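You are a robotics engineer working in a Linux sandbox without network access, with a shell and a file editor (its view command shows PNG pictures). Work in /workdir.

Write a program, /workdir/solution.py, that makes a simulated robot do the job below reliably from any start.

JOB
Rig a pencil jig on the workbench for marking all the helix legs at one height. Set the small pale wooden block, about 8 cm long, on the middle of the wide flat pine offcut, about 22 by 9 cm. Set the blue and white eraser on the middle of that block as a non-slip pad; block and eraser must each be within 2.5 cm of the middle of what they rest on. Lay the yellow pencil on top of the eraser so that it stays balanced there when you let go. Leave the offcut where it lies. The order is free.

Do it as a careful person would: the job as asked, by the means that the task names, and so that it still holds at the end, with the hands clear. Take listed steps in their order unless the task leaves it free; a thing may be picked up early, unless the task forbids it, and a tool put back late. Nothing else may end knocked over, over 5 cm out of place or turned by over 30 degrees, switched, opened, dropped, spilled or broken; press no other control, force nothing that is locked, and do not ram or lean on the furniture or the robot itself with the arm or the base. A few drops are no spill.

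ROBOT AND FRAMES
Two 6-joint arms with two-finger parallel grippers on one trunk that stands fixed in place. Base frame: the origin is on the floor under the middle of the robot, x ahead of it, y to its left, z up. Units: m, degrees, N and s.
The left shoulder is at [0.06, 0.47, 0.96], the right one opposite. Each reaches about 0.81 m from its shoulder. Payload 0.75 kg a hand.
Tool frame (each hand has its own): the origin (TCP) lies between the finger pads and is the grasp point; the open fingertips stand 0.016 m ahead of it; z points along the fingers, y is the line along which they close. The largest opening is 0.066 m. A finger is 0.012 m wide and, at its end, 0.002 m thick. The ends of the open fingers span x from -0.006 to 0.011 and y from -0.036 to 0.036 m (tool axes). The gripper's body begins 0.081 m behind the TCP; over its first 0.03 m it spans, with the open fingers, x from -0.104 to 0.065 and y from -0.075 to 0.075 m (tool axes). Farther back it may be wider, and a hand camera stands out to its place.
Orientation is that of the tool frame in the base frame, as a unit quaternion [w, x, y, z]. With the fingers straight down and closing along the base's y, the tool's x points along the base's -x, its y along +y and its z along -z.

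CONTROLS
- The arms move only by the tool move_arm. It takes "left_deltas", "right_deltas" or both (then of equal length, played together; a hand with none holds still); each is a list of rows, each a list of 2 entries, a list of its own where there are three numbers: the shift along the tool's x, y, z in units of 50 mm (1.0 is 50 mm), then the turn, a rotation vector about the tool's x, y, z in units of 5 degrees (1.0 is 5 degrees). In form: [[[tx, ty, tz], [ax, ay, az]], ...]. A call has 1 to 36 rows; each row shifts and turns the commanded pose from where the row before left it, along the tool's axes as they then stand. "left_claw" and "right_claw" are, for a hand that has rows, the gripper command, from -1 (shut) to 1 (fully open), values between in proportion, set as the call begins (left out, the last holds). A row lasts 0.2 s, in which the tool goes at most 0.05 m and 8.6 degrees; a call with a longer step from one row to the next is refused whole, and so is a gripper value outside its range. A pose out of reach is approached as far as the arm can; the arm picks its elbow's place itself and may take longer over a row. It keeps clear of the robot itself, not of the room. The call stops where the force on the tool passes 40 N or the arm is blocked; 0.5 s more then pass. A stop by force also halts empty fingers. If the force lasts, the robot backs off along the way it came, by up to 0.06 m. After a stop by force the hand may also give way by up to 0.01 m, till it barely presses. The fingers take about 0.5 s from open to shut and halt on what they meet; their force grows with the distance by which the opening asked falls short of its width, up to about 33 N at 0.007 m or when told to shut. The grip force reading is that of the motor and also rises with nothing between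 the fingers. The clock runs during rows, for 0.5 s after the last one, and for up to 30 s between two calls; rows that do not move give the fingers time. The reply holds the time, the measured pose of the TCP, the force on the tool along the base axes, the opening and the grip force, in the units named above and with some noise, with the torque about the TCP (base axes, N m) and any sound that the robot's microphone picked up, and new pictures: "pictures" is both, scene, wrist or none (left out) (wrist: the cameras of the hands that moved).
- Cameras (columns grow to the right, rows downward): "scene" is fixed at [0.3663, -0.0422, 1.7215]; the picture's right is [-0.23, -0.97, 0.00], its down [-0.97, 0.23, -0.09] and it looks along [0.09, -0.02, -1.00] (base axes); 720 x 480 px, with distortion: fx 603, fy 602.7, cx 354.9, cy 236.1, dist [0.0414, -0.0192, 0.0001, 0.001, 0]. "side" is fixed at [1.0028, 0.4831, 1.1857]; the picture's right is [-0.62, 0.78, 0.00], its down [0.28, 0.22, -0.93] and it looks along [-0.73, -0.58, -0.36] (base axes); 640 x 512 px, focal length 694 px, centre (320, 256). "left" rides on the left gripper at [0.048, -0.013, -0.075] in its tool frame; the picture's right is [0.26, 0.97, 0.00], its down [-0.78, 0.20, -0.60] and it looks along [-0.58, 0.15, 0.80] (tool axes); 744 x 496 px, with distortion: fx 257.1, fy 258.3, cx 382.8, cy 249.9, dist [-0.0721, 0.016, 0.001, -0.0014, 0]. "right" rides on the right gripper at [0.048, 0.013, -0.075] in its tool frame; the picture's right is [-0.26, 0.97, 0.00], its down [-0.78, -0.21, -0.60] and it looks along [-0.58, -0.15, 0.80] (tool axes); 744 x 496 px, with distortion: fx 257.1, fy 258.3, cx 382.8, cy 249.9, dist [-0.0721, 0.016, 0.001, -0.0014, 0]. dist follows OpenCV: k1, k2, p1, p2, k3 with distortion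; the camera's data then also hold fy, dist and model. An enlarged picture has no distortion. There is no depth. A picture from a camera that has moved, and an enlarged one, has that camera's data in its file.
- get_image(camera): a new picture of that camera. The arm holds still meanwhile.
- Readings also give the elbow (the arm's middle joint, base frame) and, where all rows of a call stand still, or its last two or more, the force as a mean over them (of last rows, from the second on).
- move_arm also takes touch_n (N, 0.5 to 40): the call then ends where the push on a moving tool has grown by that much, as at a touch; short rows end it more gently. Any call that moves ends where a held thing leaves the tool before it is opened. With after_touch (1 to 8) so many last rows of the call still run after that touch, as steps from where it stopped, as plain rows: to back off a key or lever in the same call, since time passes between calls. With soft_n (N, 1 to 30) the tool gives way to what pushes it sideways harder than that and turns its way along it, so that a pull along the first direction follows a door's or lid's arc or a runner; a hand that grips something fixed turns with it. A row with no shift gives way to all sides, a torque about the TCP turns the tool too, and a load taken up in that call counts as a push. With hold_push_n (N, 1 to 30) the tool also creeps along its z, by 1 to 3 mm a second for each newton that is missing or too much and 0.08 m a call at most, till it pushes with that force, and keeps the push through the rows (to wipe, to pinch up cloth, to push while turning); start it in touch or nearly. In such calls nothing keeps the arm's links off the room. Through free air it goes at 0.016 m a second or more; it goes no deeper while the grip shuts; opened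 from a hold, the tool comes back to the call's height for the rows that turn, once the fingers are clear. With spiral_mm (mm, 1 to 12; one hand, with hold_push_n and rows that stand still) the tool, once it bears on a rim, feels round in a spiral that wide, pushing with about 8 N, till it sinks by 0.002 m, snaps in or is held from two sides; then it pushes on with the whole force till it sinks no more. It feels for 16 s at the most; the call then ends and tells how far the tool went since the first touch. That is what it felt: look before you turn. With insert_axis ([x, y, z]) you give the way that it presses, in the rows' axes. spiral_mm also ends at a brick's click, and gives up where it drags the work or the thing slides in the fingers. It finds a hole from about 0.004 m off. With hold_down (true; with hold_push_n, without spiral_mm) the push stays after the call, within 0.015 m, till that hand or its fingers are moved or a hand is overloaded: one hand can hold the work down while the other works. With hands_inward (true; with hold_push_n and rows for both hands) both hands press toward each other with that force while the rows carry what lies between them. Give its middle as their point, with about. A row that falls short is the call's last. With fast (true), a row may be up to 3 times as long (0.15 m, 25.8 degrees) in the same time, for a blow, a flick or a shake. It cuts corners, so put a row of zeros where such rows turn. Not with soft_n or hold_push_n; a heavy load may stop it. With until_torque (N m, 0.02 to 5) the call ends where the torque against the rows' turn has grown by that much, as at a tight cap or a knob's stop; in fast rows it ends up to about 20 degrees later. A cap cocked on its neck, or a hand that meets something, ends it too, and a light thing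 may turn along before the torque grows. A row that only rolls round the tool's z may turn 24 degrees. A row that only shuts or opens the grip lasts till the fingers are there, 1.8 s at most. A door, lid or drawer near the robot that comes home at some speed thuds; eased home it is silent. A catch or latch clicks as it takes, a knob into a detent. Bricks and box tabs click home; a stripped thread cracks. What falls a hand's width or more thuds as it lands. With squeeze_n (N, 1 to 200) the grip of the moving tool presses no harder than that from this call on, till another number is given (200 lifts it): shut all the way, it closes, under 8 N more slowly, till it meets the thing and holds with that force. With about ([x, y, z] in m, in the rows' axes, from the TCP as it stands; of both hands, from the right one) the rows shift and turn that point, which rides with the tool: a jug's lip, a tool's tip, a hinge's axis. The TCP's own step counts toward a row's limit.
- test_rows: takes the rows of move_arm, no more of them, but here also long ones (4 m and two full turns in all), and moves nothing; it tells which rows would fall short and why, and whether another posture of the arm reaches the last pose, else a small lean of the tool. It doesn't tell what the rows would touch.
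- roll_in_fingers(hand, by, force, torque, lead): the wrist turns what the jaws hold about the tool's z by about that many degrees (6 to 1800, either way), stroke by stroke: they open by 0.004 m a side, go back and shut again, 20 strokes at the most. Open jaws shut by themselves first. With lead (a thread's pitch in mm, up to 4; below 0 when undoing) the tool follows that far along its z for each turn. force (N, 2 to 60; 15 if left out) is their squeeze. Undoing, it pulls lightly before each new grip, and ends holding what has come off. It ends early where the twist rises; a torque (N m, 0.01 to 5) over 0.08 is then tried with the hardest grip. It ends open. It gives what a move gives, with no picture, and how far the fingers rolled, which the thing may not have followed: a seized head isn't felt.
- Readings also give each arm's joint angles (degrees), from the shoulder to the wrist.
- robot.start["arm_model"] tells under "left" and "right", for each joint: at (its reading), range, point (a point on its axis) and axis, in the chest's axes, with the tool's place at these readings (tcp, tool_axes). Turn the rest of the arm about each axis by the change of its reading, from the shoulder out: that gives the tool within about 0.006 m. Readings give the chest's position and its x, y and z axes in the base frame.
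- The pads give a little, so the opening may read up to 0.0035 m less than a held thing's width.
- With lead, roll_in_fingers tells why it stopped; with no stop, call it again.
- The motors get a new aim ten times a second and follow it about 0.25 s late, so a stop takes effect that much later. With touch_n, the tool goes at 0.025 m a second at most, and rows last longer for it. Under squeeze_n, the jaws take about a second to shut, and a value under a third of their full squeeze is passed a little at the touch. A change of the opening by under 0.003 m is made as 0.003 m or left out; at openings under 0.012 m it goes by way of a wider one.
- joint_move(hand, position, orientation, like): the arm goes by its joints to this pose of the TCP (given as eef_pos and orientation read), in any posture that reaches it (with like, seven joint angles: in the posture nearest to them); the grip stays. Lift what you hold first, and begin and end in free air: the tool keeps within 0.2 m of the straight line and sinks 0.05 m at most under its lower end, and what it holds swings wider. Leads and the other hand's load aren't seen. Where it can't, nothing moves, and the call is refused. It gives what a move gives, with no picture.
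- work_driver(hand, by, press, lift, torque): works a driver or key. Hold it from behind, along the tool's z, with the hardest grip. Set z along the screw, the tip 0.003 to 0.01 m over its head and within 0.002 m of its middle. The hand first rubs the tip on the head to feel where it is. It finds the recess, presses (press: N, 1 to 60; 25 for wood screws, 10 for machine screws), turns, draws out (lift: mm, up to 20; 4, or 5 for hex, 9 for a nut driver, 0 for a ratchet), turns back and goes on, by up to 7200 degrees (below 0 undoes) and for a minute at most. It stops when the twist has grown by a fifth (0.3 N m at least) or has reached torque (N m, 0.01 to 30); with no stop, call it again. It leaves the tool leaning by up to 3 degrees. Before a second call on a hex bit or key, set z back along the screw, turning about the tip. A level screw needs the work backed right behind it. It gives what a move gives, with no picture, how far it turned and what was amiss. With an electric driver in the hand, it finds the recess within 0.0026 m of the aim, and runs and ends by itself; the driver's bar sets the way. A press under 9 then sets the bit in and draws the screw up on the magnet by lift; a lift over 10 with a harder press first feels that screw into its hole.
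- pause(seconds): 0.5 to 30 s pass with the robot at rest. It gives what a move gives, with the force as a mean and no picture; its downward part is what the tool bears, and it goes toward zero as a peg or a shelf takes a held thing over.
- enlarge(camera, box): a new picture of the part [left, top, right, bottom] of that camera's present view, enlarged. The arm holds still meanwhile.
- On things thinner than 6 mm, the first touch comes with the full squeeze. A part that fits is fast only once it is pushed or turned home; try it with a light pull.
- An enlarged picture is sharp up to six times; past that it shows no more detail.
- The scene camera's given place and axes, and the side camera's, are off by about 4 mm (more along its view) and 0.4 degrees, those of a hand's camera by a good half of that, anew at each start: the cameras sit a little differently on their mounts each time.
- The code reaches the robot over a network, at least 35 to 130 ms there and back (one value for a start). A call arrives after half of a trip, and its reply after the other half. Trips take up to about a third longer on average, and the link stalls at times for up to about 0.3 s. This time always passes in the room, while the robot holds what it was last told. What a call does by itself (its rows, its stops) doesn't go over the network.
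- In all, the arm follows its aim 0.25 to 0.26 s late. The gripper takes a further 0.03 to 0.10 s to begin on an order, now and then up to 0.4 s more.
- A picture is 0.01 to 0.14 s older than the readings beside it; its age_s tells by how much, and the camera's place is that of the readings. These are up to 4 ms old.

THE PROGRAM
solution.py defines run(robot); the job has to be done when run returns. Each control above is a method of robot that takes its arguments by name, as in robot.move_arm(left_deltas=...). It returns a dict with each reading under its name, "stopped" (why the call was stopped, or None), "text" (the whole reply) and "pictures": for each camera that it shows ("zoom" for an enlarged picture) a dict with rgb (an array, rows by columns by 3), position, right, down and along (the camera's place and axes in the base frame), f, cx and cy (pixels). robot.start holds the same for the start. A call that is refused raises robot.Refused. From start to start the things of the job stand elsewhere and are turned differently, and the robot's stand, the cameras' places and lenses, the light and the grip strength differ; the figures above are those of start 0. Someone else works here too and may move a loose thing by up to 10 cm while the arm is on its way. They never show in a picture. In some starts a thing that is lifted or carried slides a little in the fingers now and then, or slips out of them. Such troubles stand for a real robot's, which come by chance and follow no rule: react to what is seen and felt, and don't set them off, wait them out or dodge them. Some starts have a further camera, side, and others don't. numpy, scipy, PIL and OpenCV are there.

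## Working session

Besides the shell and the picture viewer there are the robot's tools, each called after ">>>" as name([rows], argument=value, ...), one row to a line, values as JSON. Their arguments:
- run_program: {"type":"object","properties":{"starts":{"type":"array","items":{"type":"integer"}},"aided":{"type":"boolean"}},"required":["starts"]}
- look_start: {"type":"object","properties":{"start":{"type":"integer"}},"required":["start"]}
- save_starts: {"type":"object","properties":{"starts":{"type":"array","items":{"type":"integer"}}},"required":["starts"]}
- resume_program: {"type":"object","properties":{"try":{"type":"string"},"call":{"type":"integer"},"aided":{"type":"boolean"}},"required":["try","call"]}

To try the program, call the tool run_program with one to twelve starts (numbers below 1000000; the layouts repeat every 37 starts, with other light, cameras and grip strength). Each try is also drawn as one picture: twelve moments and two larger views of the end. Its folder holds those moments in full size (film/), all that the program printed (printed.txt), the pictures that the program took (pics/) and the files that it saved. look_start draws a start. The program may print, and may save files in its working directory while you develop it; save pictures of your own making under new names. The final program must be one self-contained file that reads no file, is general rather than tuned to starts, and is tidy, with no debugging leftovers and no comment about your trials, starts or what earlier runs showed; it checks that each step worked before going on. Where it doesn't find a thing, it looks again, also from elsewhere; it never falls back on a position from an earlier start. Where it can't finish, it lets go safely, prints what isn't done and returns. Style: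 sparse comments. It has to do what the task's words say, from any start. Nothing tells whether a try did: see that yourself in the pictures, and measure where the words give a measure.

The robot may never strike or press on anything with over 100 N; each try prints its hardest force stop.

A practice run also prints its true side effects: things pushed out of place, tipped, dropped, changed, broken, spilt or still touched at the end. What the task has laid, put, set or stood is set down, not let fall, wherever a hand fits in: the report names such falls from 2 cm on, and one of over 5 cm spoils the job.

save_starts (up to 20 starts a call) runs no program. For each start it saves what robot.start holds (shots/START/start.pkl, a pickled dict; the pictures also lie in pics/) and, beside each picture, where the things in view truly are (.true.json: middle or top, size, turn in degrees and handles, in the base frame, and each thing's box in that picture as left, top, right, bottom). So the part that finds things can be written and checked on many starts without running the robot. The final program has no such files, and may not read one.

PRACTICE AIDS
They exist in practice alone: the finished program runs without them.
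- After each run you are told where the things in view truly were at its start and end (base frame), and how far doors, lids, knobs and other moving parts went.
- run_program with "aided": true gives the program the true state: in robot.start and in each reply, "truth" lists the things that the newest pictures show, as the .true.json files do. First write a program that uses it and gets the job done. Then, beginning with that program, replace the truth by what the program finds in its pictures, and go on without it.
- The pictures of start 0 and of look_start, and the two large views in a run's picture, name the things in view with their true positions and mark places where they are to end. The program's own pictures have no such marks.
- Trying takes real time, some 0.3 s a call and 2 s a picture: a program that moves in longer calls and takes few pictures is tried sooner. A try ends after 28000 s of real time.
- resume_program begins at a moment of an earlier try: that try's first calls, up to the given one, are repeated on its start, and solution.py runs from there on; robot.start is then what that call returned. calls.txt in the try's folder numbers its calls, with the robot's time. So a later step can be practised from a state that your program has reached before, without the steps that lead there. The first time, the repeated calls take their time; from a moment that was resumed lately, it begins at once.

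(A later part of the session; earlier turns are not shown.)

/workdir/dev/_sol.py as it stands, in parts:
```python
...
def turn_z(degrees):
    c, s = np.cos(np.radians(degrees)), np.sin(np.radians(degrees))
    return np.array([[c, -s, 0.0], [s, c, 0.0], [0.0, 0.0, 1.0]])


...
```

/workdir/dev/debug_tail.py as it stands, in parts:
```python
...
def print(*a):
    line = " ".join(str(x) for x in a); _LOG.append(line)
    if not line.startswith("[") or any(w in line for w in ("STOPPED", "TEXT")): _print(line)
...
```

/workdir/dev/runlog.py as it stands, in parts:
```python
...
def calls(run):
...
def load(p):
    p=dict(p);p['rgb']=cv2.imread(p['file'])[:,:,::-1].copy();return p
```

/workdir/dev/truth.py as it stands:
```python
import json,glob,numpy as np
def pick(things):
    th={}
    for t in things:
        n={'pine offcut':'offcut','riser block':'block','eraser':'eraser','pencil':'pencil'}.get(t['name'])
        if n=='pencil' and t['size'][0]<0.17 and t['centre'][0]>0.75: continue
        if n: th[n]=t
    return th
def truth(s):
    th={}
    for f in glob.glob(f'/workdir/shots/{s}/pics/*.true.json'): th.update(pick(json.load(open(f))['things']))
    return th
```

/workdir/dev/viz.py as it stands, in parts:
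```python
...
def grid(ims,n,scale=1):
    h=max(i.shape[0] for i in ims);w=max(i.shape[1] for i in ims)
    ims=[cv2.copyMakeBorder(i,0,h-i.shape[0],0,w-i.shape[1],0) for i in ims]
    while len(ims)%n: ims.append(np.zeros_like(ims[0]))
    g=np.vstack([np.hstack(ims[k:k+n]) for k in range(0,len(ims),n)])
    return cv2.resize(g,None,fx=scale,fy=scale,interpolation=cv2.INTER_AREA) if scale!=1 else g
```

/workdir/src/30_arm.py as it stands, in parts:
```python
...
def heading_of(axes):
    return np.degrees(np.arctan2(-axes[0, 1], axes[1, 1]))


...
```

```bash
cd /workdir; awk -F'[][ ]' '$2>=186 && $2<=204' runs/007_start6/log.txt | cut -c1-230; echo; awk -F'[][ ]' '$2>=214 && $2<=233' runs/007_start7/log.txt | cut -c1-230; ls runs/007_start6/film runs/007_start6/pics | head -80
```

```text
[186 240] LOOK eraser rot [-2.3 -2.   1.2] t [-0.9 -4.2  5.4] off 0.71 blo 0.55 era 0.62 held [  2.9   5.8 -18.5] [0.18  0.008 0.007]
[187 242]   go left err [-0.7 -1.  -2. ] reach 0.492 lag [-0.41  1.16 -0.09  1.23  0.52 -0.48] [3.3, -0.8, 7.0] 0.0067
[188 242] LOOK eraser rot [-2.3 -2.2  1.3] t [-1.4 -4.5  5.2] off 0.72 blo 0.36 era nan held [  2.3   6.5 -17.7] [0.18  0.008 0.007]
[189 244]   go left err [-1.  -0.7 -1.8] reach 0.486 lag [-0.2   1.16  0.05  0.91  0.21 -0.16] [3.3, -2.9, 6.6] 0.0067
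[190 245]   lower [-0.9 -1.  30.9] [-0.14  0.91  0.44  0.96 -0.1  -0.27] [2.7, -1.6, 5.6]
[191 246]   lower [-1.4 -1.  29.1] [-0.05  1.    0.32  0.92 -0.06 -0.22] [2.2, -2.4, 5.8]
[192 247]   lower [-1.3 -0.1 27. ] [-0.1   1.06  0.18  0.94  0.03 -0.32] [1.1, -1.0, 6.3]
[193 247]   lower [-1.2  0.3 24.7] [-0.09  1.12 -0.01  0.88  0.27 -0.29] [2.6, -2.4, 6.7]
[194 248]   lower [-1.   0.2 22.7] [-0.05  1.08  0.04  0.86  0.26 -0.28] [-1.2, -1.2, 6.6]
[195 249]   lower [-0.1  0.2 22.4] [-0.04  1.18  0.16  0.75  0.26 -0.24] [1.3, -1.5, 7.2]
[196 250]   lower [ 0.3 -0.5 22.1] [ 0.02  1.27  0.31  0.83  0.19 -0.29] [1.0, -1.0, 9.9]
[197 251]   lower [ 0.8 -0.7 21.8] [ 0.02  1.43  0.31  0.86  0.28 -0.33] [3.5, -3.3, 11.3]
[197 251]   contact -2.6
[198 251]   ease -0.3 [-0.19 -0.53  0.06  0.67  0.3  -0.44] [12.3, -8.6, 0.7]
[198 251]   release [ 2.3 -1.6 -2.3]
[199 251]   true before release pencil [0.528, 0.207, 0.872] [0.18, 0.008, 0.007]
[201 255]   go left err [-1.2  1.5 -2.2] reach 0.495 lag [-0.39 -1.06 -1.61  0.71  1.34 -0.24] [-0.5, 0.5, -9.6] 0.05
[202 256]   go left err [-2.1 -3.1  3.2] reach 0.501 lag [-0.26 -1.14 -1.29  0.67  0.83 -0.3 ] [-0.6, 0.8, -8.5] 0.05
[203 259]   go left err [-0.8  0.  -4. ] reach 0.337 lag [-1.34 -1.14 -0.62  2.1   1.39 -1.95] [13.7, 3.1, 2.2] 0.05
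[204 259]   find pencil 0.66
[204 259]   find eraser 1.59
[204 259]   guess offcut 0.98
[204 259]   find offcut 0.78
[204 259]   guess block 0.91
[204 259]   find block 0.72
[204 259]   find eraser 1.59
[204 259]   find pencil 0.66
[204 259] SURVEY offcut [0.516 0.219 0.81 ] 3 on bench [-2, 2, 1] | block [0.521 0.216 0.838] 163 on offcut [-3, 2, 0] | eraser [0.486 0.148 0.806] 165 on bench [-2, 1, 0] | pencil [0.515 0.157 0.814] 167 on an edge [-1, 4, 1]

[214 291] LOOK eraser rot [ 1.7 -0.2 -2.2] t [ 1.7  2.6 -0.2] off 0.74 blo 0.55 era nan held [  3.9  -0.6 -16.2] [0.18  0.008 0.007]
[215 293]   go left err [-2.9 -1.2 -3.7] reach 0.537 lag [ 0.4   1.26 -0.88  0.02  0.93  0.75] [-2.5, 0.7, 3.3] 0.0067
[216 293] LOOK eraser rot [ 1.5 -0.2 -2.1] t [ 2.   2.8 -0.2] off 0.72 blo 0.46 era 0.61 held [  3.7  -0.4 -16.4] [0.18  0.008 0.007]
[217 295]   go left err [ 2.7 -1.1  0.7] reach 0.534 lag [ 0.15  1.45 -1.12  0.51  0.92  0.32] [-0.2, -0.1, 4.3] 0.0067
[218 296]   lower [ 0.6  0.6 28.3] [ 0.03  1.25 -0.55  0.62  0.48 -0.22] [3.5, -2.6, 5.6]
[219 297]   lower [ 0.5  0.8 27.8] [-0.03  1.37 -0.49  0.65  0.34 -0.18] [4.0, -3.4, 6.0]
[220 297]   lower [ 0.5  0.6 25.7] [-0.08  1.51 -0.77  0.66  0.77  0.04] [3.8, -3.1, 7.3]
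[221 298]   lower [ 0.7  0.4 24.8] [-0.12  1.51 -0.57  0.72  0.64 -0.07] [2.1, -1.6, 6.4]
[222 299]   lower [ 1.7 -0.4 23.9] [-0.15  1.55 -0.46  0.66  0.89 -0.12] [7.3, -5.9, 9.0]
[223 300]   lower [ 2.  -0.5 23.7] [-0.17  1.63 -0.29  0.6   0.75 -0.03] [8.7, -8.6, 12.5]
[224 301]   lower [ 2.1 -0.6 23.9] [-0.06  1.77 -0.18  0.19  0.55 -0.03] [-6.1, 5.7, 8.4]
[224 301]   contact -1.1
[225 301]   ease -0.6 [-0.02 -0.45 -0.19  0.06  0.14 -0.02] [11.2, -10.3, 1.7]
[226 302]   ease -0.3 [ 0.03 -0.61 -0.39  0.01  0.34  0.1 ] [8.3, -6.6, -1.2]
[226 302]   release [ 1.8 -1.  -0.8]
[227 302]   true before release pencil [0.524, 0.163, 0.873] [0.18, 0.008, 0.007]
[229 306]   go left err [-2.3 -0.2 -0.6] reach 0.541 lag [-0.15 -0.96 -1.38  0.24  0.89  0.57] [4.3, -3.0, -6.9] 0.0505
[230 307]   go left err [-2.2 -1.2  1.6] reach 0.548 lag [-0.1  -0.81 -1.94  0.34  1.24  0.44] [-0.8, 0.1, -8.9] 0.0505
[231 311]   go left err [-8.5 -0.1 -1.3] reach 0.337 lag [-1.39  0.55 -1.44  1.61  0.62 -1.61] [12.7, 1.2, 1.6] 0.0505
[232 311]   find pencil 0.69
[232 311]   find eraser 1.11
[232 311]   guess offcut 0.93
[232 311]   find offcut 0.78
[232 311]   guess block 0.54
[232 311]   find block 0.31
[232 311]   find eraser 1.11
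[232 311]   find pencil 0.69
[233 311]   find pencil 0.62
[233 311]   find eraser 1.12
[233 311]   guess block 0.66
[233 311]   find block 0.68
[233 311]   find eraser 1.15
[233 311]   find pencil 0.69
[233 311] SURVEY offcut [0.518 0.154 0.81 ] 11 on bench [-1, -1, 1] | block [0.517 0.153 0.838] 23 on offcut [-1, -1, 0] | eraser [0.509 0.179 0.83 ] 200 on offcut [0, -2, 0] | pencil [0.509 0.174 0.845] 23 on eraser [-1, -2, 1]
runs/007_start6/film:
00_0s.png
01_19s.png
02_42s.png
03_74s.png
04_97s.png
05_123s.png
06_152s.png
07_192s.png
08_238s.png
09_265s.png
10_273s.png
11_279s.png

runs/007_start6/pics:
000_left.json
000_left.png
000_right.json
000_right.png
000_scene.json
000_scene.png
000_side.json
000_side.png
004_scene.json
004_scene.png
008_left.json
008_left.png
010_left.json
010_left.png
013_left.json
013_left.png
015_left.json
015_left.png
026_left.json
026_left.png
028_left.json
028_left.png
043_left.json
043_left.png
049_scene.json
049_scene.png
053_right.json
053_right.png
055_right.json
055_right.png
057_right.json
057_right.png
060_right.json
060_right.png
081_right.json
081_right.png
084_right.json
084_right.png
098_right.json
098_right.png
104_scene.json
104_scene.png
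108_left.json
108_left.png
110_left.json
110_left.png
112_left.json
112_left.png
114_left.json
114_left.png
136_scene.json
136_scene.png
141_left.json
141_left.png
143_left.json
143_left.png
145_left.json
145_left.png
147_left.json
147_left.png
165_left.json
165_left.png
167_left.json
167_left.png
185_left.json
```

View /workdir/runs/007_start6/film.png

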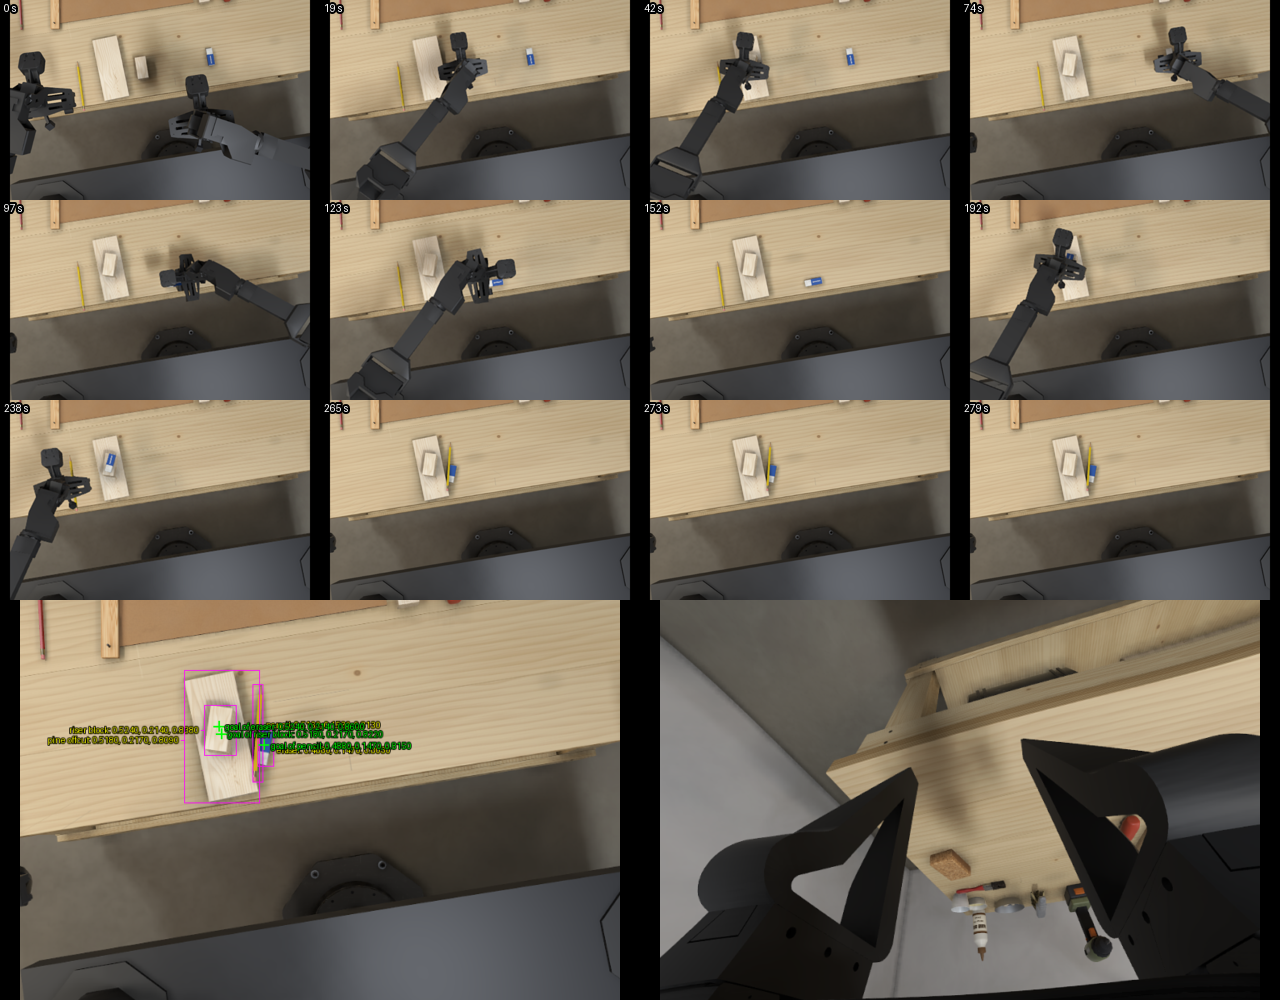

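```bash
cd /workdir; for s in 8 12; do echo == $s; grep -E "SURVEY|PLAN|held|true before|STOPPED|Trying|contact|release|grip" runs/007_start$s/log.txt | cut -c1-260; done
```

```text
== 8
[3 7] SURVEY offcut [0.548 0.033 0.81 ] 171 on bench [-1, 4, 1] | block [ 0.501 -0.092  0.819] -0 on bench [0, 4, 0] | eraser [ 0.65  -0.097  0.806] 361 on bench [-1, 4, 0] | pencil [0.487 0.266 0.804] 77 on bench [-1, 2, 1]
[3 7] PLAN block right heading -0 skew 0 tilt 43 0.066 -> [0.5485 0.033  0.819 ] 37.5 True cost 8.0
[20 30]   contact None
[21 33]   grip 0.0378 [ 0.8 -1.1 -2.5]
[24 38] LOOK offcut rot [ 4.9 -0.6 -3.6] t [-3.4  6.5  6.5] off 0.54 era 0.60 pen 0.60 held [  4.9 -12.5 -13.9] [0.076 0.038 0.038]
[26 40] LOOK offcut rot [ 5.1 -1.1 -3.6] t [-2.5  7.   6.3] off 0.69 era 0.62 pen 0.60 held [  4.5 -12.1 -13.6] [0.076 0.038 0.038]
[36 49]   contact -2.1
[37 50]   release [ 0.9 -0.7 -1.8]
[38 50]   true before release block [0.558, 0.032, 0.839] [0.076, 0.038, 0.038]
[44 61] SURVEY offcut [0.549 0.033 0.81 ] 171 on bench [0, 4, 1] | block [0.557 0.035 0.838] 42 on offcut [-1, 4, 0] | eraser [ 0.65  -0.097  0.806] 361 on bench [-1, 4, 0] | pencil [0.487 0.266 0.804] 77 on bench [-1, 2, 1]
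[44 61] PLAN eraser right heading 13 skew 12 tilt 46 0.056 -> [0.5574 0.0353 0.857 ] 30.0 True cost 12.2
[59 82]   contact 4.4
[66 89]   grip 0.0211 [2.1 2.5 6.1]
[69 93] LOOK block rot [ 5.5 -0.6 -2.4] t [-3.9  6.4  5.5] off 0.68 blo 0.37 pen nan held [  8.  -12.8 -26. ] [0.062 0.022 0.012]
[71 95] LOOK block rot [ 5.  -0.4 -2.5] t [-4.8  7.4  5.9] off 0.69 blo 0.35 pen nan held [  8.  -13.3 -25.3] [0.062 0.022 0.012]
[80 104]   contact 4.9
[81 104]   release [2.4 4.  8.6]
[82 104]   true before release eraser [0.562, 0.04, 0.866] [0.062, 0.022, 0.012]
[87 113] SURVEY offcut [0.549 0.033 0.81 ] 171 on bench [0, 4, 1] | block [0.557 0.035 0.838] 42 on offcut [-2, 3, 0] | eraser [0.56  0.044 0.863] 34 on block [-2, 4, 0] | pencil [0.487 0.266 0.804] 77 on bench [-1, 2, 1]
[87 113] PLAN pencil left heading -103 skew 0 tilt 40 0.036 -> [0.5603 0.0437 0.869 ] -7.5 True cost 6.8
[104 139]   contact 1.5
[106 142]   grip 0.0065 [-0.7 -3.2  2.2]
[109 151] LOOK eraser rot [-0.1 -1.4 -2.6] t [-2.5 -5.3 -4.7] off 0.71 blo nan era 0.54 held [ -1.3   1.1 -17.8] [0.18  0.008 0.007]
[111 154] LOOK eraser rot [ 0.2 -1.1 -2.2] t [-1.  -6.2 -4.3] off 0.69 blo 0.44 era 0.57 held [ -1.7   0.9 -17.6] [0.18  0.008 0.007]
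[117 160]   contact 5.3
[119 161]   release [ 0.5 -0.4  5.8]
[120 161]   true before release pencil [0.552, 0.04, 0.873] [0.18, 0.008, 0.007]
[126 171] SURVEY offcut [0.549 0.033 0.81 ] 171 on bench [0, 4, 1] | block [0.557 0.035 0.838] 42 on offcut [-2, 3, 0] | eraser [0.561 0.043 0.863] 33 on block [-2, 4, 0] | pencil [0.554 0.043 0.873] 174 on eraser [2, 4, 1]
== 12
[3 6] SURVEY offcut [0.464 0.25  0.81 ] 58 on bench [-7, 3, 1] | block [0.428 0.046 0.819] -0 on bench [-7, 3, 0] | eraser [ 0.45  -0.128  0.806] 360 on bench [-7, 4, 0] | pencil [0.604 0.321 0.804] 88 on bench [-7, 6, 1]
[3 6] PLAN block left heading -0 skew 0 tilt 19 0.066 -> [0.464  0.2499 0.819 ] 45.0 True cost 0.4
[15 26]   contact None
[16 29]   grip 0.0371 [-0.4  1.7 -6.2]
[19 33] LOOK offcut rot [-0.8 -2.1 -1.7] t [  1.5 -10.    3.8] off 0.70 era nan pen nan held [ 13.1   3.9 -10.1] [0.076 0.038 0.038]
[21 35] LOOK offcut rot [-0.6 -2.1 -1.8] t [  2.  -10.3   4.1] off 0.72 era nan pen nan held [ 13.    3.1 -11.3] [0.076 0.038 0.038]
[33 46]   contact -3.7
[34 47]   release [ 4.1 -0.6 -1.7]
[35 47]   true before release block [0.479, 0.247, 0.841] [0.076, 0.038, 0.038]
[40 57] SURVEY offcut [0.464 0.25  0.81 ] 58 on bench [-7, 3, 1] | block [0.474 0.25  0.838] 46 on offcut [-7, 3, 0] | eraser [ 0.45  -0.128  0.806] 360 on bench [-7, 4, 0] | pencil [0.604 0.321 0.804] 88 on bench [-7, 6, 1]
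[40 57] PLAN eraser right heading 0 skew 0 tilt 28 0.056 -> [0.455 0.    0.8  ] 90.0 False cost 7.5
[55 79]   contact 3.5
[61 86]   grip 0.0211 [1.8 0.1 4.3]
[64 93] LOOK None rot [ 3.6  0.2 -1.5] t [ 0.8 -4.9 -2.5] off 0.72 blo 0.72 pen nan held [  5.7  -1.1 -22.1] [0.062 0.022 0.012]
[66 96] LOOK None rot [ 3.2  0.6 -1.8] t [ 3.8 -2.5 -1.7] off 0.79 blo 0.30 pen nan held [  5.2   0.9 -22.3] [0.062 0.022 0.012]
[73 104]   contact 7.1
[74 104]   release [0.8 1.5 7.6]
[75 104]   true before release eraser [0.458, 0.002, 0.806] [0.062, 0.022, 0.012]
[80 116] SURVEY offcut [0.464 0.25  0.81 ] 58 on bench [-7, 3, 1] | block [0.474 0.25  0.838] 46 on offcut [-7, 3, 0] | eraser [0.452 0.004 0.806] 90 on bench [-6, 2, 0] | pencil [0.604 0.321 0.804] 88 on bench [-7, 6, 1]
[80 116] PLAN eraser left heading -90 skew 0 tilt 25 0.056 -> [0.4742 0.2498 0.857 ] 45.0 True cost 0.7
Trying again: the eraser isn't where it was.
[88 136] SURVEY offcut [0.464 0.25  0.81 ] 58 on bench [-7, 3, 1] | block [0.474 0.25  0.838] 48 on offcut [-7, 3, 0] | eraser [ 0.547 -0.022  0.806] 91 on bench [-7, 3, 0] | pencil [0.604 0.321 0.804] 88 on bench [-7, 6, 1]
[88 136] PLAN eraser left heading -71 skew 18 tilt 43 0.056 -> [0.474  0.2496 0.857 ] 45.0 True cost 6.6
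[101 155]   contact -1.9
[105 160]   grip 0.0211 [ 2.5  2.5 -1.7]
[108 170] LOOK block rot [-1.1 -1.5 -2.4] t [ 1.1 -9.6  2.2] off 0.65 blo 0.38 pen 0.68 held [ 28.9   5.2 -17.3] [0.062 0.022 0.012]
[110 172] LOOK block rot [-0.4 -1.  -2.2] t [  1.8 -12.    3. ] off 0.67 blo 0.44 pen 0.67 held [ 29.1   4.8 -16.7] [0.062 0.022 0.012]
[122 183]   contact -1.2
[123 184]   release [3.7 0.2 0. ]
[124 184]   true before release eraser [0.492, 0.254, 0.865] [0.062, 0.022, 0.012]
[130 194] SURVEY offcut [0.464 0.25  0.81 ] 58 on bench [-7, 3, 1] | block [0.474 0.25  0.838] 48 on offcut [-7, 3, 0] | eraser [0.487 0.256 0.863] 228 on block [-6, 3, 0] | pencil [0.604 0.321 0.804] 88 on bench [-7, 6, 1]
[130 194] PLAN pencil left heading -85 skew 7 tilt 22 0.036 -> [0.4872 0.2561 0.869 ] 45.0 True cost 0.6
[148 220]   contact -3.7
[150 224]   grip 0.0 [3.4 0.6 2.1]
Trying again: the pencil isn't in the fingers.
[154 231] SURVEY offcut [0.464 0.25  0.81 ] 58 on bench [-7, 3, 1] | block [0.474 0.25  0.838] 48 on offcut [-7, 3, 0] | eraser [0.487 0.256 0.863] 229 on block [-6, 3, 0] | pencil [0.601 0.32  0.804] 88 on bench [-7, 5, 1]
[154 231] PLAN pencil left heading -85 skew 7 tilt 22 0.036 -> [0.4875 0.2563 0.869 ] 45.0 True cost 0.6
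[173 258]   contact -3.6
[175 262]   grip 0.0059 [-1.1 -0.4 -3. ]
[178 271] LOOK eraser rot [-0.3 -1.2 -2.7] t [  3.1 -10.1   4.9] off 0.70 blo nan era 0.54 held [ 10.4   3.3 -17.6] [0.18  0.008 0.007]
[180 273] LOOK eraser rot [-0.  -1.1 -2.9] t [  3.1 -11.    4.6] off 0.71 blo 0.43 era nan held [ 10.3   3.  -18.3] [0.18  0.008 0.007]
[192 285]   contact -3.1
[193 285]   release [ 3.3  1.6 -1.9]
[194 285]   true before release pencil [0.498, 0.254, 0.873] [0.18, 0.008, 0.007]
[200 295] SURVEY offcut [0.464 0.25  0.81 ] 58 on bench [-7, 3, 1] | block [0.474 0.25  0.838] 48 on offcut [-8, 3, 0] | eraser [0.49  0.256 0.863] 229 on block [-5, 3, 0] | pencil [0.493 0.254 0.873] 47 on eraser [-6, 1, 1]
```

```bash
cd /workdir; cat runs/007_start13/printed.txt | tail -20; tail -22 runs/007_start13/log.txt | cut -c1-240; grep -h -E "STOPPED|Trying|TEXT" runs/007_start*/log.txt | grep -v "no way" | cut -c1-200
```

```text
    ~~~~~~~~~~~~~~^^
  File "solution.py", line 1052, in run
    self.transfer(*self.unfinished()[0])
    ~~~~~~~~~~~~~^^^^^^^^^^^^^^^^^^^^^^^
  File "solution.py", line 1039, in transfer
    arm.go(np.r_[start[:2], level], start_axes)
    ~~~~~~^^^^^^^^^^^^^^^^^^^^^^^^^^^^^^^^^^^^^
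  File "solution.py", line 668, in go
    free = self.send(self.course(position, axes, step))
  File "solution.py", line 623, in send
    self.read(self.robot.move_arm(**{self.side + "_deltas": rows[:36]}, **options))
              ~~~~~~~~~~~~~~~~~~~^^^^^^^^^^^^^^^^^^^^^^^^^^^^^^^^^^^^^^^^^^^^^^^^^
  File "solution.py", line 1097, in call
    r = f(**kw)
           ~~~~~~~~~~~~^^
Refused: row 1 steps farther than a row can; nothing moved
[11 25]   go right err [ -0.6  -4.3 -10.4] reach 0.551 lag [-0.09 -0.39 -0.28  0.79 -0.88  0.13] [-8.1, -7.4, 5.2] 0.06
[12 25] LOOK block rot [1.9 0.8 0. ] t [-0.5 -3.4 -1.6] off 0.64 era 0.58 pen nan blo 0.67 
[13 27]   lower [ 0.2 -1.9 -5.9] [ 0.06 -0.29 -0.6   0.7  -0.4   0.19] [-10.6, -9.4, 4.5]
[14 28]   lower [ 0.9 -0.8 -7. ] [ 0.21 -0.36 -0.76  0.83 -0.23  0.03] [-10.1, -9.3, 4.8]
[14 28]   contact None
[15 30]   grip 0.0374 [ 1.4  0.2 -7.4]
[16 32]   go right err [ -3.2  -3.3 -21.1] reach 0.558 lag [-0.03 -2.65 -1.83  2.03  0.51 -1.64] [1.4, 0.8, -9.4] 0.0374
[17 33]   go right err [0.  2.2 2.1] reach 0.558 lag [-0.33 -2.95 -0.74  1.24 -0.3  -0.47] [-2.8, -1.7, -7.7] 0.0374
[18 36]   go right err [ -2.1  -1.2 -14.7] reach 0.581 lag [ 0.1  -0.79 -0.62  1.53 -0.34 -0.49] [-17.6, -20.8, -0.2] 0.0374
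[19 37]   go right err [ -3.4  -1.1 -20.8] reach 0.581 lag [-0.24 -2.51 -0.75  1.09  0.35 -0.03] [18.7, 23.6, -0.6] 0.0374
[20 38]   go right err [  0.2  -2.8 -12.6] reach 0.581 lag [-0.31 -3.55 -0.5   1.12 -0.36 -0.39] [0.4, -0.6, -9.0] 0.0374
[21 40]   go right err [-0.9 -2.3 -0.9] reach 0.581 lag [-0.29 -3.01 -0.67  1.43 -0.04 -0.52] [13.7, 16.9, -4.3] 0.0374
[22 40] LOOK offcut rot [2.2 1.  0.3] t [0.7 0.2 1.8] off 0.60 era nan pen 0.67 held [ -0.4   1.3 -19.1] [0.076 0.038 0.038]
[23 42]   go right err [ -1.6  -3.9 -12.8] reach 0.581 lag [ 0.01  0.02 -1.98  1.9   0.08 -0.82] [-18.8, -22.7, 1.7] 0.0374
[24 43]   go right err [ 0.7  0.8 -1. ] reach 0.581 lag [-0.14 -1.67 -1.61  1.4   0.36 -0.45] [-10.9, -10.7, -4.9] 0.0374
[25 43] LOOK offcut rot [2.  1.  0.2] t [0.4 1.3 2.5] off 0.62 era nan pen 0.67 held [ -0.1   2.1 -18.2] [0.076 0.038 0.038]
[26 45]   go right err [ -0.7  -5.8 -16.3] reach 0.579 lag [ 0.07 -0.27 -0.81  1.49 -0.02 -0.48] [5.7, 4.9, 5.0] 0.0374
[27 47]   go right err [ -2.7  -3.6 -13.9] reach 0.579 lag [ 0.11 -1.89 -1.68  1.5   0.03 -0.02] [-8.5, -9.2, -5.4] 0.0374
[28 49]   go right err [-0.1  1.9 -2.6] reach 0.579 lag [-0.02 -2.44 -1.2   1.83 -0.05 -1.01] [-6.8, -8.0, -5.8] 0.0374
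[29 50]   go right err [ 1.   1.6 24.6] reach 0.583 lag [-0.01  0.44 -0.3   0.81  0.01 -0.49] [-2.4, -3.4, -8.8] 0.0374
[30 52]   go right err [ 2.4  0.2 25.1] reach 0.583 lag [ 0.06  2.28  0.77  0.69 -0.55 -0.21] [-10.5, -13.3, -0.2] 0.0374
[31 53]   go right err [0.  1.5 2.7] reach 0.583 lag [-0.06  2.32  1.01  0.69 -0.42 -0.24] [-15.0, -18.1, -0.2] 0.0374
Trying again: the eraser isn't where it was.
Trying again: the eraser isn't where it was.
Trying again: the pencil isn't in the fingers.
Trying again: the eraser isn't where it was.
[112 145] STOPPED stopped in row 6 (left hand): the held thing left the tool; the commanded pose is now the measured one
Trying again: the eraser isn't in the fingers.
[65 86] STOPPED stopped in row 8 (right hand): the held thing left the tool; the commanded pose is now the measured one
Trying again: the eraser isn't in the fingers.
Trying again: the eraser isn't where it was.
[141 195] STOPPED stopped in row 5 (left hand): the held thing left the tool; the commanded pose is now the measured one
Trying again: the eraser isn't in the fingers.
```

```bash
cd /workdir/dev; cat runlog.py looks.py; cat lib.py | head -40
```

```text
import pickle,glob,cv2,numpy as np,collections
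def calls(run):
    L=pickle.load(open(run+'/log.pkl','rb'));files=collections.defaultdict(list)
    for f in sorted(glob.glob(run+'/pics/*.png'),key=lambda f:int(f.split('/')[-1].split('_')[0])):
        n,c=f.split('/')[-1][:-4].split('_')[:2]
        if int(n)>0: files[c].append(f)
    for i,e in enumerate(L):
        e['i']=i+1
        if i and 'left_eef_pos' not in e: e.update({k:v for k,v in L[i-1].items() if k.startswith(('left','right'))})
        for c,p in e['pictures'].items(): p['file']=files[c].pop(0)
    return L
def load(p):
    p=dict(p);p['rgb']=cv2.imread(p['file'])[:,:,::-1].copy();return p
from runlog import *
from viz import grid
import sys
ims=[]
for a in sys.argv[1:]:
    run,idx=a.split(':');idx=[int(i) for i in idx.split(',')]
    for e in calls('/workdir/runs/'+run):
        if e['i'] in idx:
            c,p=list(e['pictures'].items())[0];im=cv2.imread(p['file'])
            if 'fit' in e:
                f=e['fit'];h=np.unpackbits(f['hidden'])[:im.shape[0]*im.shape[1]].reshape(im.shape[:2])
                cv2.drawContours(im,cv2.findContours(h,cv2.RETR_LIST,cv2.CHAIN_APPROX_NONE)[0],-1,(255,80,0),1)
                for uv in f['prior']: cv2.circle(im,(int(uv[0]),int(uv[1])),1,(0,0,255),-1)
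                for uv in f['pixels']: cv2.circle(im,(int(uv[0]*16),int(uv[1]*16)),20,(0,170,0),-1,cv2.LINE_AA,4)
                im=im[:330,100:660]
            cv2.putText(im,f"{run} {e['i']}",(5,im.shape[0]-8),0,.7,(0,255,255),2);ims.append(im)
cv2.imwrite('/workdir/dev/o.png',grid(ims,min(3,len(ims)),1 if ims[0].shape[1]<600 else .8))
import glob,sys,types
def load(parts):
    src=''.join(open(f).read() for f in sorted(glob.glob('/workdir/src/*.py')) if f.split('/')[-1][:2] in parts)
    m=types.ModuleType('sol');sys.modules['sol']=m;m.log=lambda *a:None
    open('/workdir/dev/_sol.py','w').write(src)
    exec(compile(src,'/workdir/dev/_sol.py','exec'),m.__dict__);return m
```

```bash
cd /workdir/dev; cat > held.py <<'E'
from runlog import *
from viz import grid
import sys
ims=[]
for a in sys.argv[1:]:
    run,idx=a.split(':');idx=[int(i) for i in idx.split(',')]
    for e in calls('/workdir/runs/'+run):
        if e['i'] in idx:
            c,p=list(e['pictures'].items())[0];im=cv2.imread(p['file'])
            cv2.putText(im,f"{run} {e['i']}",(5,im.shape[0]-8),0,.7,(0,255,255),2);ims.append(im)
cv2.imwrite('/workdir/dev/o.png',grid(ims,min(3,len(ims)),.8))
E
python held.py 007_start8:26,71,111 007_start12:21,110,180 007_start6:23,143,188
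```

```text
(no output)
```

View /workdir/dev/o.png

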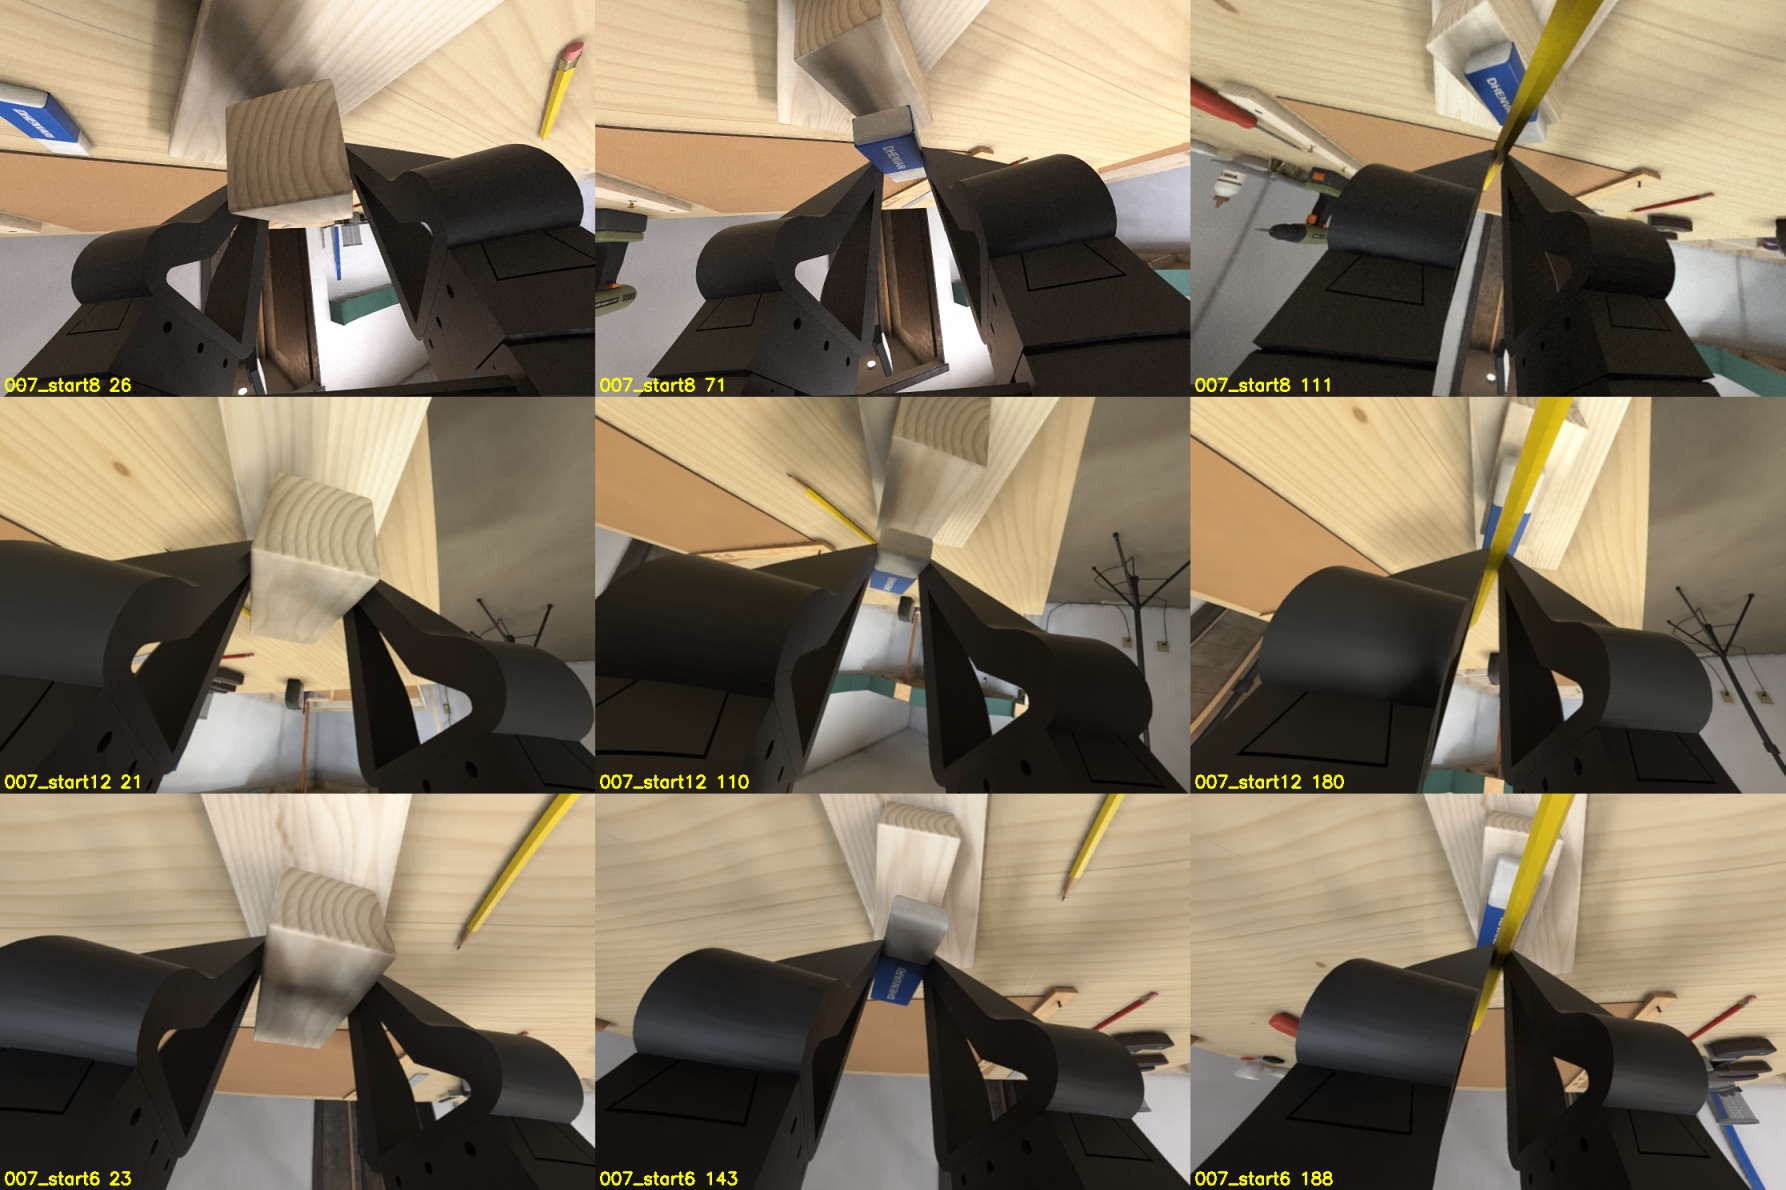

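```bash
cd /workdir/dev; cat > slides.py <<'E'
from runlog import *
import lib,sys
S=lib.load(['00','10','20','30','40'])
from scipy.spatial.transform import Rotation as R
N={'pine offcut':'offcut','riser block':'block','eraser':'eraser','pencil':'pencil'}
def truth(e):
    th={}
    for t in e.get('truth') or []:
        n=N.get(t['name'])
        if n and not (n=='pencil' and t['size'][0]<.17 and t['centre'][0]>.75): th[n]=t
    return th
for run in sorted(sum((glob.glob('/workdir/runs/'+a) for a in sys.argv[1:]),[])):
    last=None
    for e in calls(run):
        if 'fit' not in e: continue
        f=e['fit'];side=list(e['pictures'])[0];T=truth(e)
        pos=np.array(e[side+'_eef_pos']);ax=R.from_quat(np.roll(e[side+'_orientation'],-1)).as_matrix()
        name=f['holding'] or f['name']
        if name not in T: continue
        v=f['values'];rot=R.from_rotvec(v[:3]).as_matrix()
        # survey frame offset from the offcut
        o=[t for t in f['things'] if t['name']=='offcut'][0]
        if 'offcut' in T: d=o['centre']+v[6:9]-T['offcut']['centre']
        p=rot@(np.array(T[name]['centre'])+d-f['pivot'])+f['pivot']+v[3:6]
        h=S.turn_z(S.heading_of(ax)).T@(p-pos)*1000
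        if f['holding']: print(run[14:],e['i'],name,side,'tilt %.0f'%np.degrees(np.arccos(-ax[2,2])),h.round(1),'| before',last.round(1), T[name].get('turn'))
        else: last=h
E
python slides.py '006*' '007*'
```

```text
006_start0 21 block right tilt 42 [ 3.1 -2.  -9.7] | before [  7.8  -5.3 -16. ] None
006_start0 23 block right tilt 43 [  3.6  -2.4 -10.5] | before [  7.8  -5.3 -16. ] None
006_start0 69 eraser right tilt 40 [  8.8  -1.7 -19.9] | before [  6.5   0.5 -21.9] None
006_start0 71 eraser right tilt 40 [  8.7  -0.9 -19.2] | before [  6.5   0.5 -21.9] None
006_start0 102 pencil left tilt 37 [ -2.1   2.3 -18.5] | before [  9.1   2.3 -26.1] None
006_start0 104 pencil left tilt 37 [ -2.6   2.2 -17.3] | before [  9.1   2.3 -26.1] None
006_start1 20 block right tilt 37 [ 6.3 -0.9 -7. ] | before [  3.   -0.3 -17.5] None
006_start1 22 block right tilt 37 [ 5.9 -1.  -7. ] | before [  3.   -0.3 -17.5] None
006_start1 63 eraser right tilt 37 [  5.   -2.5 -14.7] | before [  4.9   1.  -24.8] None
006_start1 65 eraser right tilt 37 [  5.1  -1.3 -14.8] | before [  4.9   1.  -24.8] None
006_start1 96 pencil left tilt 22 [ -2.3   0.3 -19.4] | before [  1.2   6.  -25.1] None
006_start1 98 pencil left tilt 22 [ -1.6   1.3 -21.4] | before [  1.2   6.  -25.1] None
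006_start1 128 pencil right tilt 37 [  9.4  -3.  -18.1] | before [  9.2   0.5 -21.6] None
006_start1 130 pencil right tilt 36 [ 10.   -2.1 -17.9] | before [  9.2   0.5 -21.6] None
007_start10 22 block left tilt 41 [  8.3   0.6 -15.9] | before [  4.9  -1.2 -34.6] None
007_start10 24 block left tilt 40 [  9.3   0.1 -17.3] | before [  4.9  -1.2 -34.6] None
007_start10 74 eraser left tilt 44 [ 13.6   0.2 -19.7] | before [ 10.7  -0.8 -21.1] None
007_start10 76 eraser left tilt 43 [ 12.7  -0.  -20.5] | before [ 10.7  -0.8 -21.1] None
007_start10 113 pencil left tilt 22 [ -0.2  -0.4 -19.9] | before [  3.    1.5 -25.2] None
007_start10 115 pencil left tilt 22 [ -0.2  -1.2 -20.1] | before [  3.    1.5 -25.2] None
007_start11 22 block right tilt 46 [  7.6   0.8 -21.6] | before [  8.9   0.3 -26.9] None
007_start11 24 block right tilt 45 [  7.2  -0.9 -21. ] | before [  8.9   0.3 -26.9] None
007_start11 64 eraser right tilt 22 [ -0.2  -0.7 -18.8] | before [  3.7  -2.5 -24.6] None
007_start11 66 eraser right tilt 22 [  0.7  -0.1 -17.2] | before [  3.7  -2.5 -24.6] None
007_start11 110 eraser left tilt 40 [  5.   -0.8 -22.1] | before [  7.4   1.8 -25.7] None
007_start11 112 eraser left tilt 39 [  5.2  -0.4 -22.1] | before [  7.4   1.8 -25.7] None
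007_start11 151 pencil left tilt 40 [  5.6  -1.2 -16.2] | before [  2.4  -4.7 -29.9] None
007_start11 153 pencil left tilt 40 [  5.9  -0.9 -16.2] | before [  2.4  -4.7 -29.9] None
007_start12 19 block left tilt 19 [ 4.8  1.6 -5.8] | before [  2.4  -2.9 -12.6] None
007_start12 21 block left tilt 19 [ 4.9  0.1 -6.6] | before [  2.4  -2.9 -12.6] None
007_start12 64 eraser right tilt 28 [  5.    4.6 -23.6] | before [  6.   -0.8 -24.2] None
007_start12 66 eraser right tilt 28 [  7.    2.9 -22.8] | before [  6.   -0.8 -24.2] None
007_start12 108 eraser left tilt 43 [ 20.7   2.7 -14.4] | before [ 10.    0.5 -18.4] None
007_start12 110 eraser left tilt 43 [ 19.8   0.1 -13.1] | before [ 10.    0.5 -18.4] None
007_start12 178 pencil left tilt 22 [  4.1  -0.2 -12.3] | before [  4.2   2.9 -26.7] None
007_start12 180 pencil left tilt 22 [  3.4  -1.1 -13.2] | before [  4.2   2.9 -26.7] None
007_start13 22 block right tilt 46 [  3.3  -3.9 -16.8] | before [  8.3   3.5 -22.6] None
007_start13 25 block right tilt 46 [  4.   -2.4 -15.3] | before [  8.3   3.5 -22.6] None
007_start2 21 block right tilt 25 [ 1.6 -1.4 -2.9] | before [  4.   -0.1 -18.9] None
007_start2 23 block right tilt 25 [ 2.  -1.7 -4.9] | before [  4.   -0.1 -18.9] None
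007_start2 63 block left tilt 37 [10.1  4.8 -8.8] | before [  4.1   0.8 -22.3] None
007_start2 65 block left tilt 37 [ 9.2  3.5 -9. ] | before [  4.1   0.8 -22.3] None
007_start2 117 eraser right tilt 22 [  6.    0.4 -18. ] | before [  5.3   1.5 -22.5] None
007_start2 119 eraser right tilt 22 [  4.3   0.  -19. ] | before [  5.3   1.5 -22.5] None
007_start2 164 eraser left tilt 37 [  8.    1.1 -15.7] | before [ 10.   -0.6 -21.2] None
007_start2 166 eraser left tilt 37 [  7.6   0.8 -16.8] | before [ 10.   -0.6 -21.2] None
007_start2 211 pencil left tilt 22 [  0.2   1.  -14.7] | before [  0.8   1.4 -26.5] None
007_start2 213 pencil left tilt 22 [ -1.3   0.9 -14.6] | before [  0.8   1.4 -26.5] None
007_start3 22 block right tilt 43 [ 7.6 -0.7 -7.1] | before [  7.8   0.6 -20.3] None
007_start3 24 block right tilt 43 [ 7.6  1.1 -6. ] | before [  7.8   0.6 -20.3] None
007_start3 77 eraser right tilt 40 [  9.1   1.6 -20.4] | before [  8.3  -1.6 -25.2] None
007_start3 79 eraser right tilt 40 [  9.4   2.  -20.4] | before [  8.3  -1.6 -25.2] None
007_start3 124 pencil left tilt 31 [ -3.3  -0.9 -16. ] | before [ -2.    1.5 -28.9] None
007_start3 126 pencil left tilt 31 [ -3.5  -0.3 -16.3] | before [ -2.    1.5 -28.9] None
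007_start4 22 block left tilt 38 [ 5.2  0.2 -5.2] | before [  4.9  -0.5 -19.1] None
007_start4 24 block left tilt 37 [ 7.1  1.5 -4.9] | before [  4.9  -0.5 -19.1] None
007_start4 67 eraser left tilt 19 [ -0.3   0.9 -17.2] | before [  1.5   0.4 -21.5] None
007_start4 69 eraser left tilt 19 [ -0.6   0.7 -16.8] | before [  1.5   0.4 -21.5] None
007_start4 109 pencil left tilt 22 [ -3.9   1.  -16.1] | before [  1.9   2.7 -24.9] None
007_start4 111 pencil left tilt 22 [ -3.9   0.8 -15.7] | before [  1.9   2.7 -24.9] None
007_start5 22 block left tilt 34 [ 4.8 -2.1 -3.9] | before [  4.9  -1.9 -20.3] None
007_start5 24 block left tilt 34 [ 4.5 -1.6 -4. ] | before [  4.9  -1.9 -20.3] None
007_start5 72 eraser right tilt 28 [  4.   -3.1 -16.9] | before [  7.4  -0.1 -23.4] None
007_start5 74 eraser right tilt 28 [  6.   -1.2 -16.4] | before [  7.4  -0.1 -23.4] None
007_start5 120 eraser left tilt 37 [  8.8  -2.2 -21.5] | before [  7.7   1.8 -22.9] None
007_start5 122 eraser left tilt 37 [  8.5  -2.2 -22. ] | before [  7.7   1.8 -22.9] None
007_start5 156 pencil left tilt 19 [ -4.5  -1.9 -18.3] | before [  1.2  -0.5 -26.3] None
007_start5 158 pencil left tilt 19 [ -4.8  -2.4 -18.4] | before [  1.2  -0.5 -26.3] None
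007_start6 21 block left tilt 20 [ 4.9  2.1 -5. ] | before [  0.9  -0.1 -18.6] None
007_start6 23 block left tilt 20 [ 4.7  1.7 -6.2] | before [  0.9  -0.1 -18.6] None
007_start6 68 eraser right tilt 22 [ 12.4   1.8 -14.7] | before [  3.9  -2.6 -25. ] None
007_start6 70 eraser right tilt 23 [  3.5   2.9 -25.7] | before [  3.9  -2.6 -25. ] None
007_start6 141 eraser left tilt 23 [  2.3   2.1 -12.7] | before [  2.4  -0.6 -23.7] None
007_start6 143 eraser left tilt 23 [  3.    2.  -13.3] | before [  2.4  -0.6 -23.7] None
007_start6 186 pencil left tilt 19 [  1.6   1.7 -13. ] | before [  3.2   1.6 -24.2] None
007_start6 188 pencil left tilt 19 [  0.4   1.9 -12.4] | before [  3.2   1.6 -24.2] None
007_start7 19 block left tilt 40 [  3.    1.4 -10.5] | before [  5.9  -2.9 -14.7] None
007_start7 21 block left tilt 40 [  3.4   1.4 -10.9] | before [  5.9  -2.9 -14.7] None
007_start7 103 eraser right tilt 23 [  2.6   0.5 -18.4] | before [  3.4  -1.3 -25.2] None
007_start7 105 eraser right tilt 22 [  2.5   0.5 -19.7] | before [  3.4  -1.3 -25.2] None
007_start7 173 eraser left tilt 22 [  7.    1.1 -18.1] | before [  3.9  -0.5 -25.9] None
007_start7 175 eraser left tilt 22 [  7.7   0.9 -19.3] | before [  3.9  -0.5 -25.9] None
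007_start7 214 pencil left tilt 20 [  5.7   1.5 -15.9] | before [  0.4   3.7 -26.9] None
007_start7 216 pencil left tilt 19 [  5.8   1.6 -16.2] | before [  0.4   3.7 -26.9] None
007_start8 24 block right tilt 43 [ 9.2 -3.8 -7.5] | before [ 11.1  -5.4 -24.2] None
007_start8 26 block right tilt 43 [11.3 -5.8 -6.9] | before [ 11.1  -5.4 -24.2] None
007_start8 69 eraser right tilt 47 [ 10.1   0.  -20.1] | before [  8.8  -1.6 -24.2] None
007_start8 71 eraser right tilt 46 [  9.8   0.9 -19.2] | before [  8.8  -1.6 -24.2] None
007_start8 109 pencil left tilt 40 [ -3.6  -0.5 -22.7] | before [  4.3   0.  -28. ] None
007_start8 111 pencil left tilt 40 [ -2.5  -2.  -22. ] | before [  4.3   0.  -28. ] None
007_start9 24 block left tilt 46 [  5.8  -0.6 -10.8] | before [  9.1  -2.2 -19. ] None
007_start9 26 block left tilt 46 [  8.6   2.6 -14.6] | before [  9.1  -2.2 -19. ] None
007_start9 76 eraser right tilt 43 [  9.5   5.  -16.7] | before [  9.    0.6 -23.8] None
007_start9 78 eraser right tilt 43 [  9.8   3.9 -18.1] | before [  9.    0.6 -23.8] None
007_start9 123 eraser left tilt 25 [  7.4   2.8 -15.8] | before [  3.3   0.5 -21.5] None
007_start9 125 eraser left tilt 25 [  7.9   2.  -16.8] | before [  3.3   0.5 -21.5] None
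007_start9 169 pencil left tilt 19 [  0.1   1.3 -13.7] | before [ -1.6   2.  -26.5] None
007_start9 171 pencil left tilt 19 [  0.5   2.9 -14.6] | before [ -1.6   2.  -26.5] None
```

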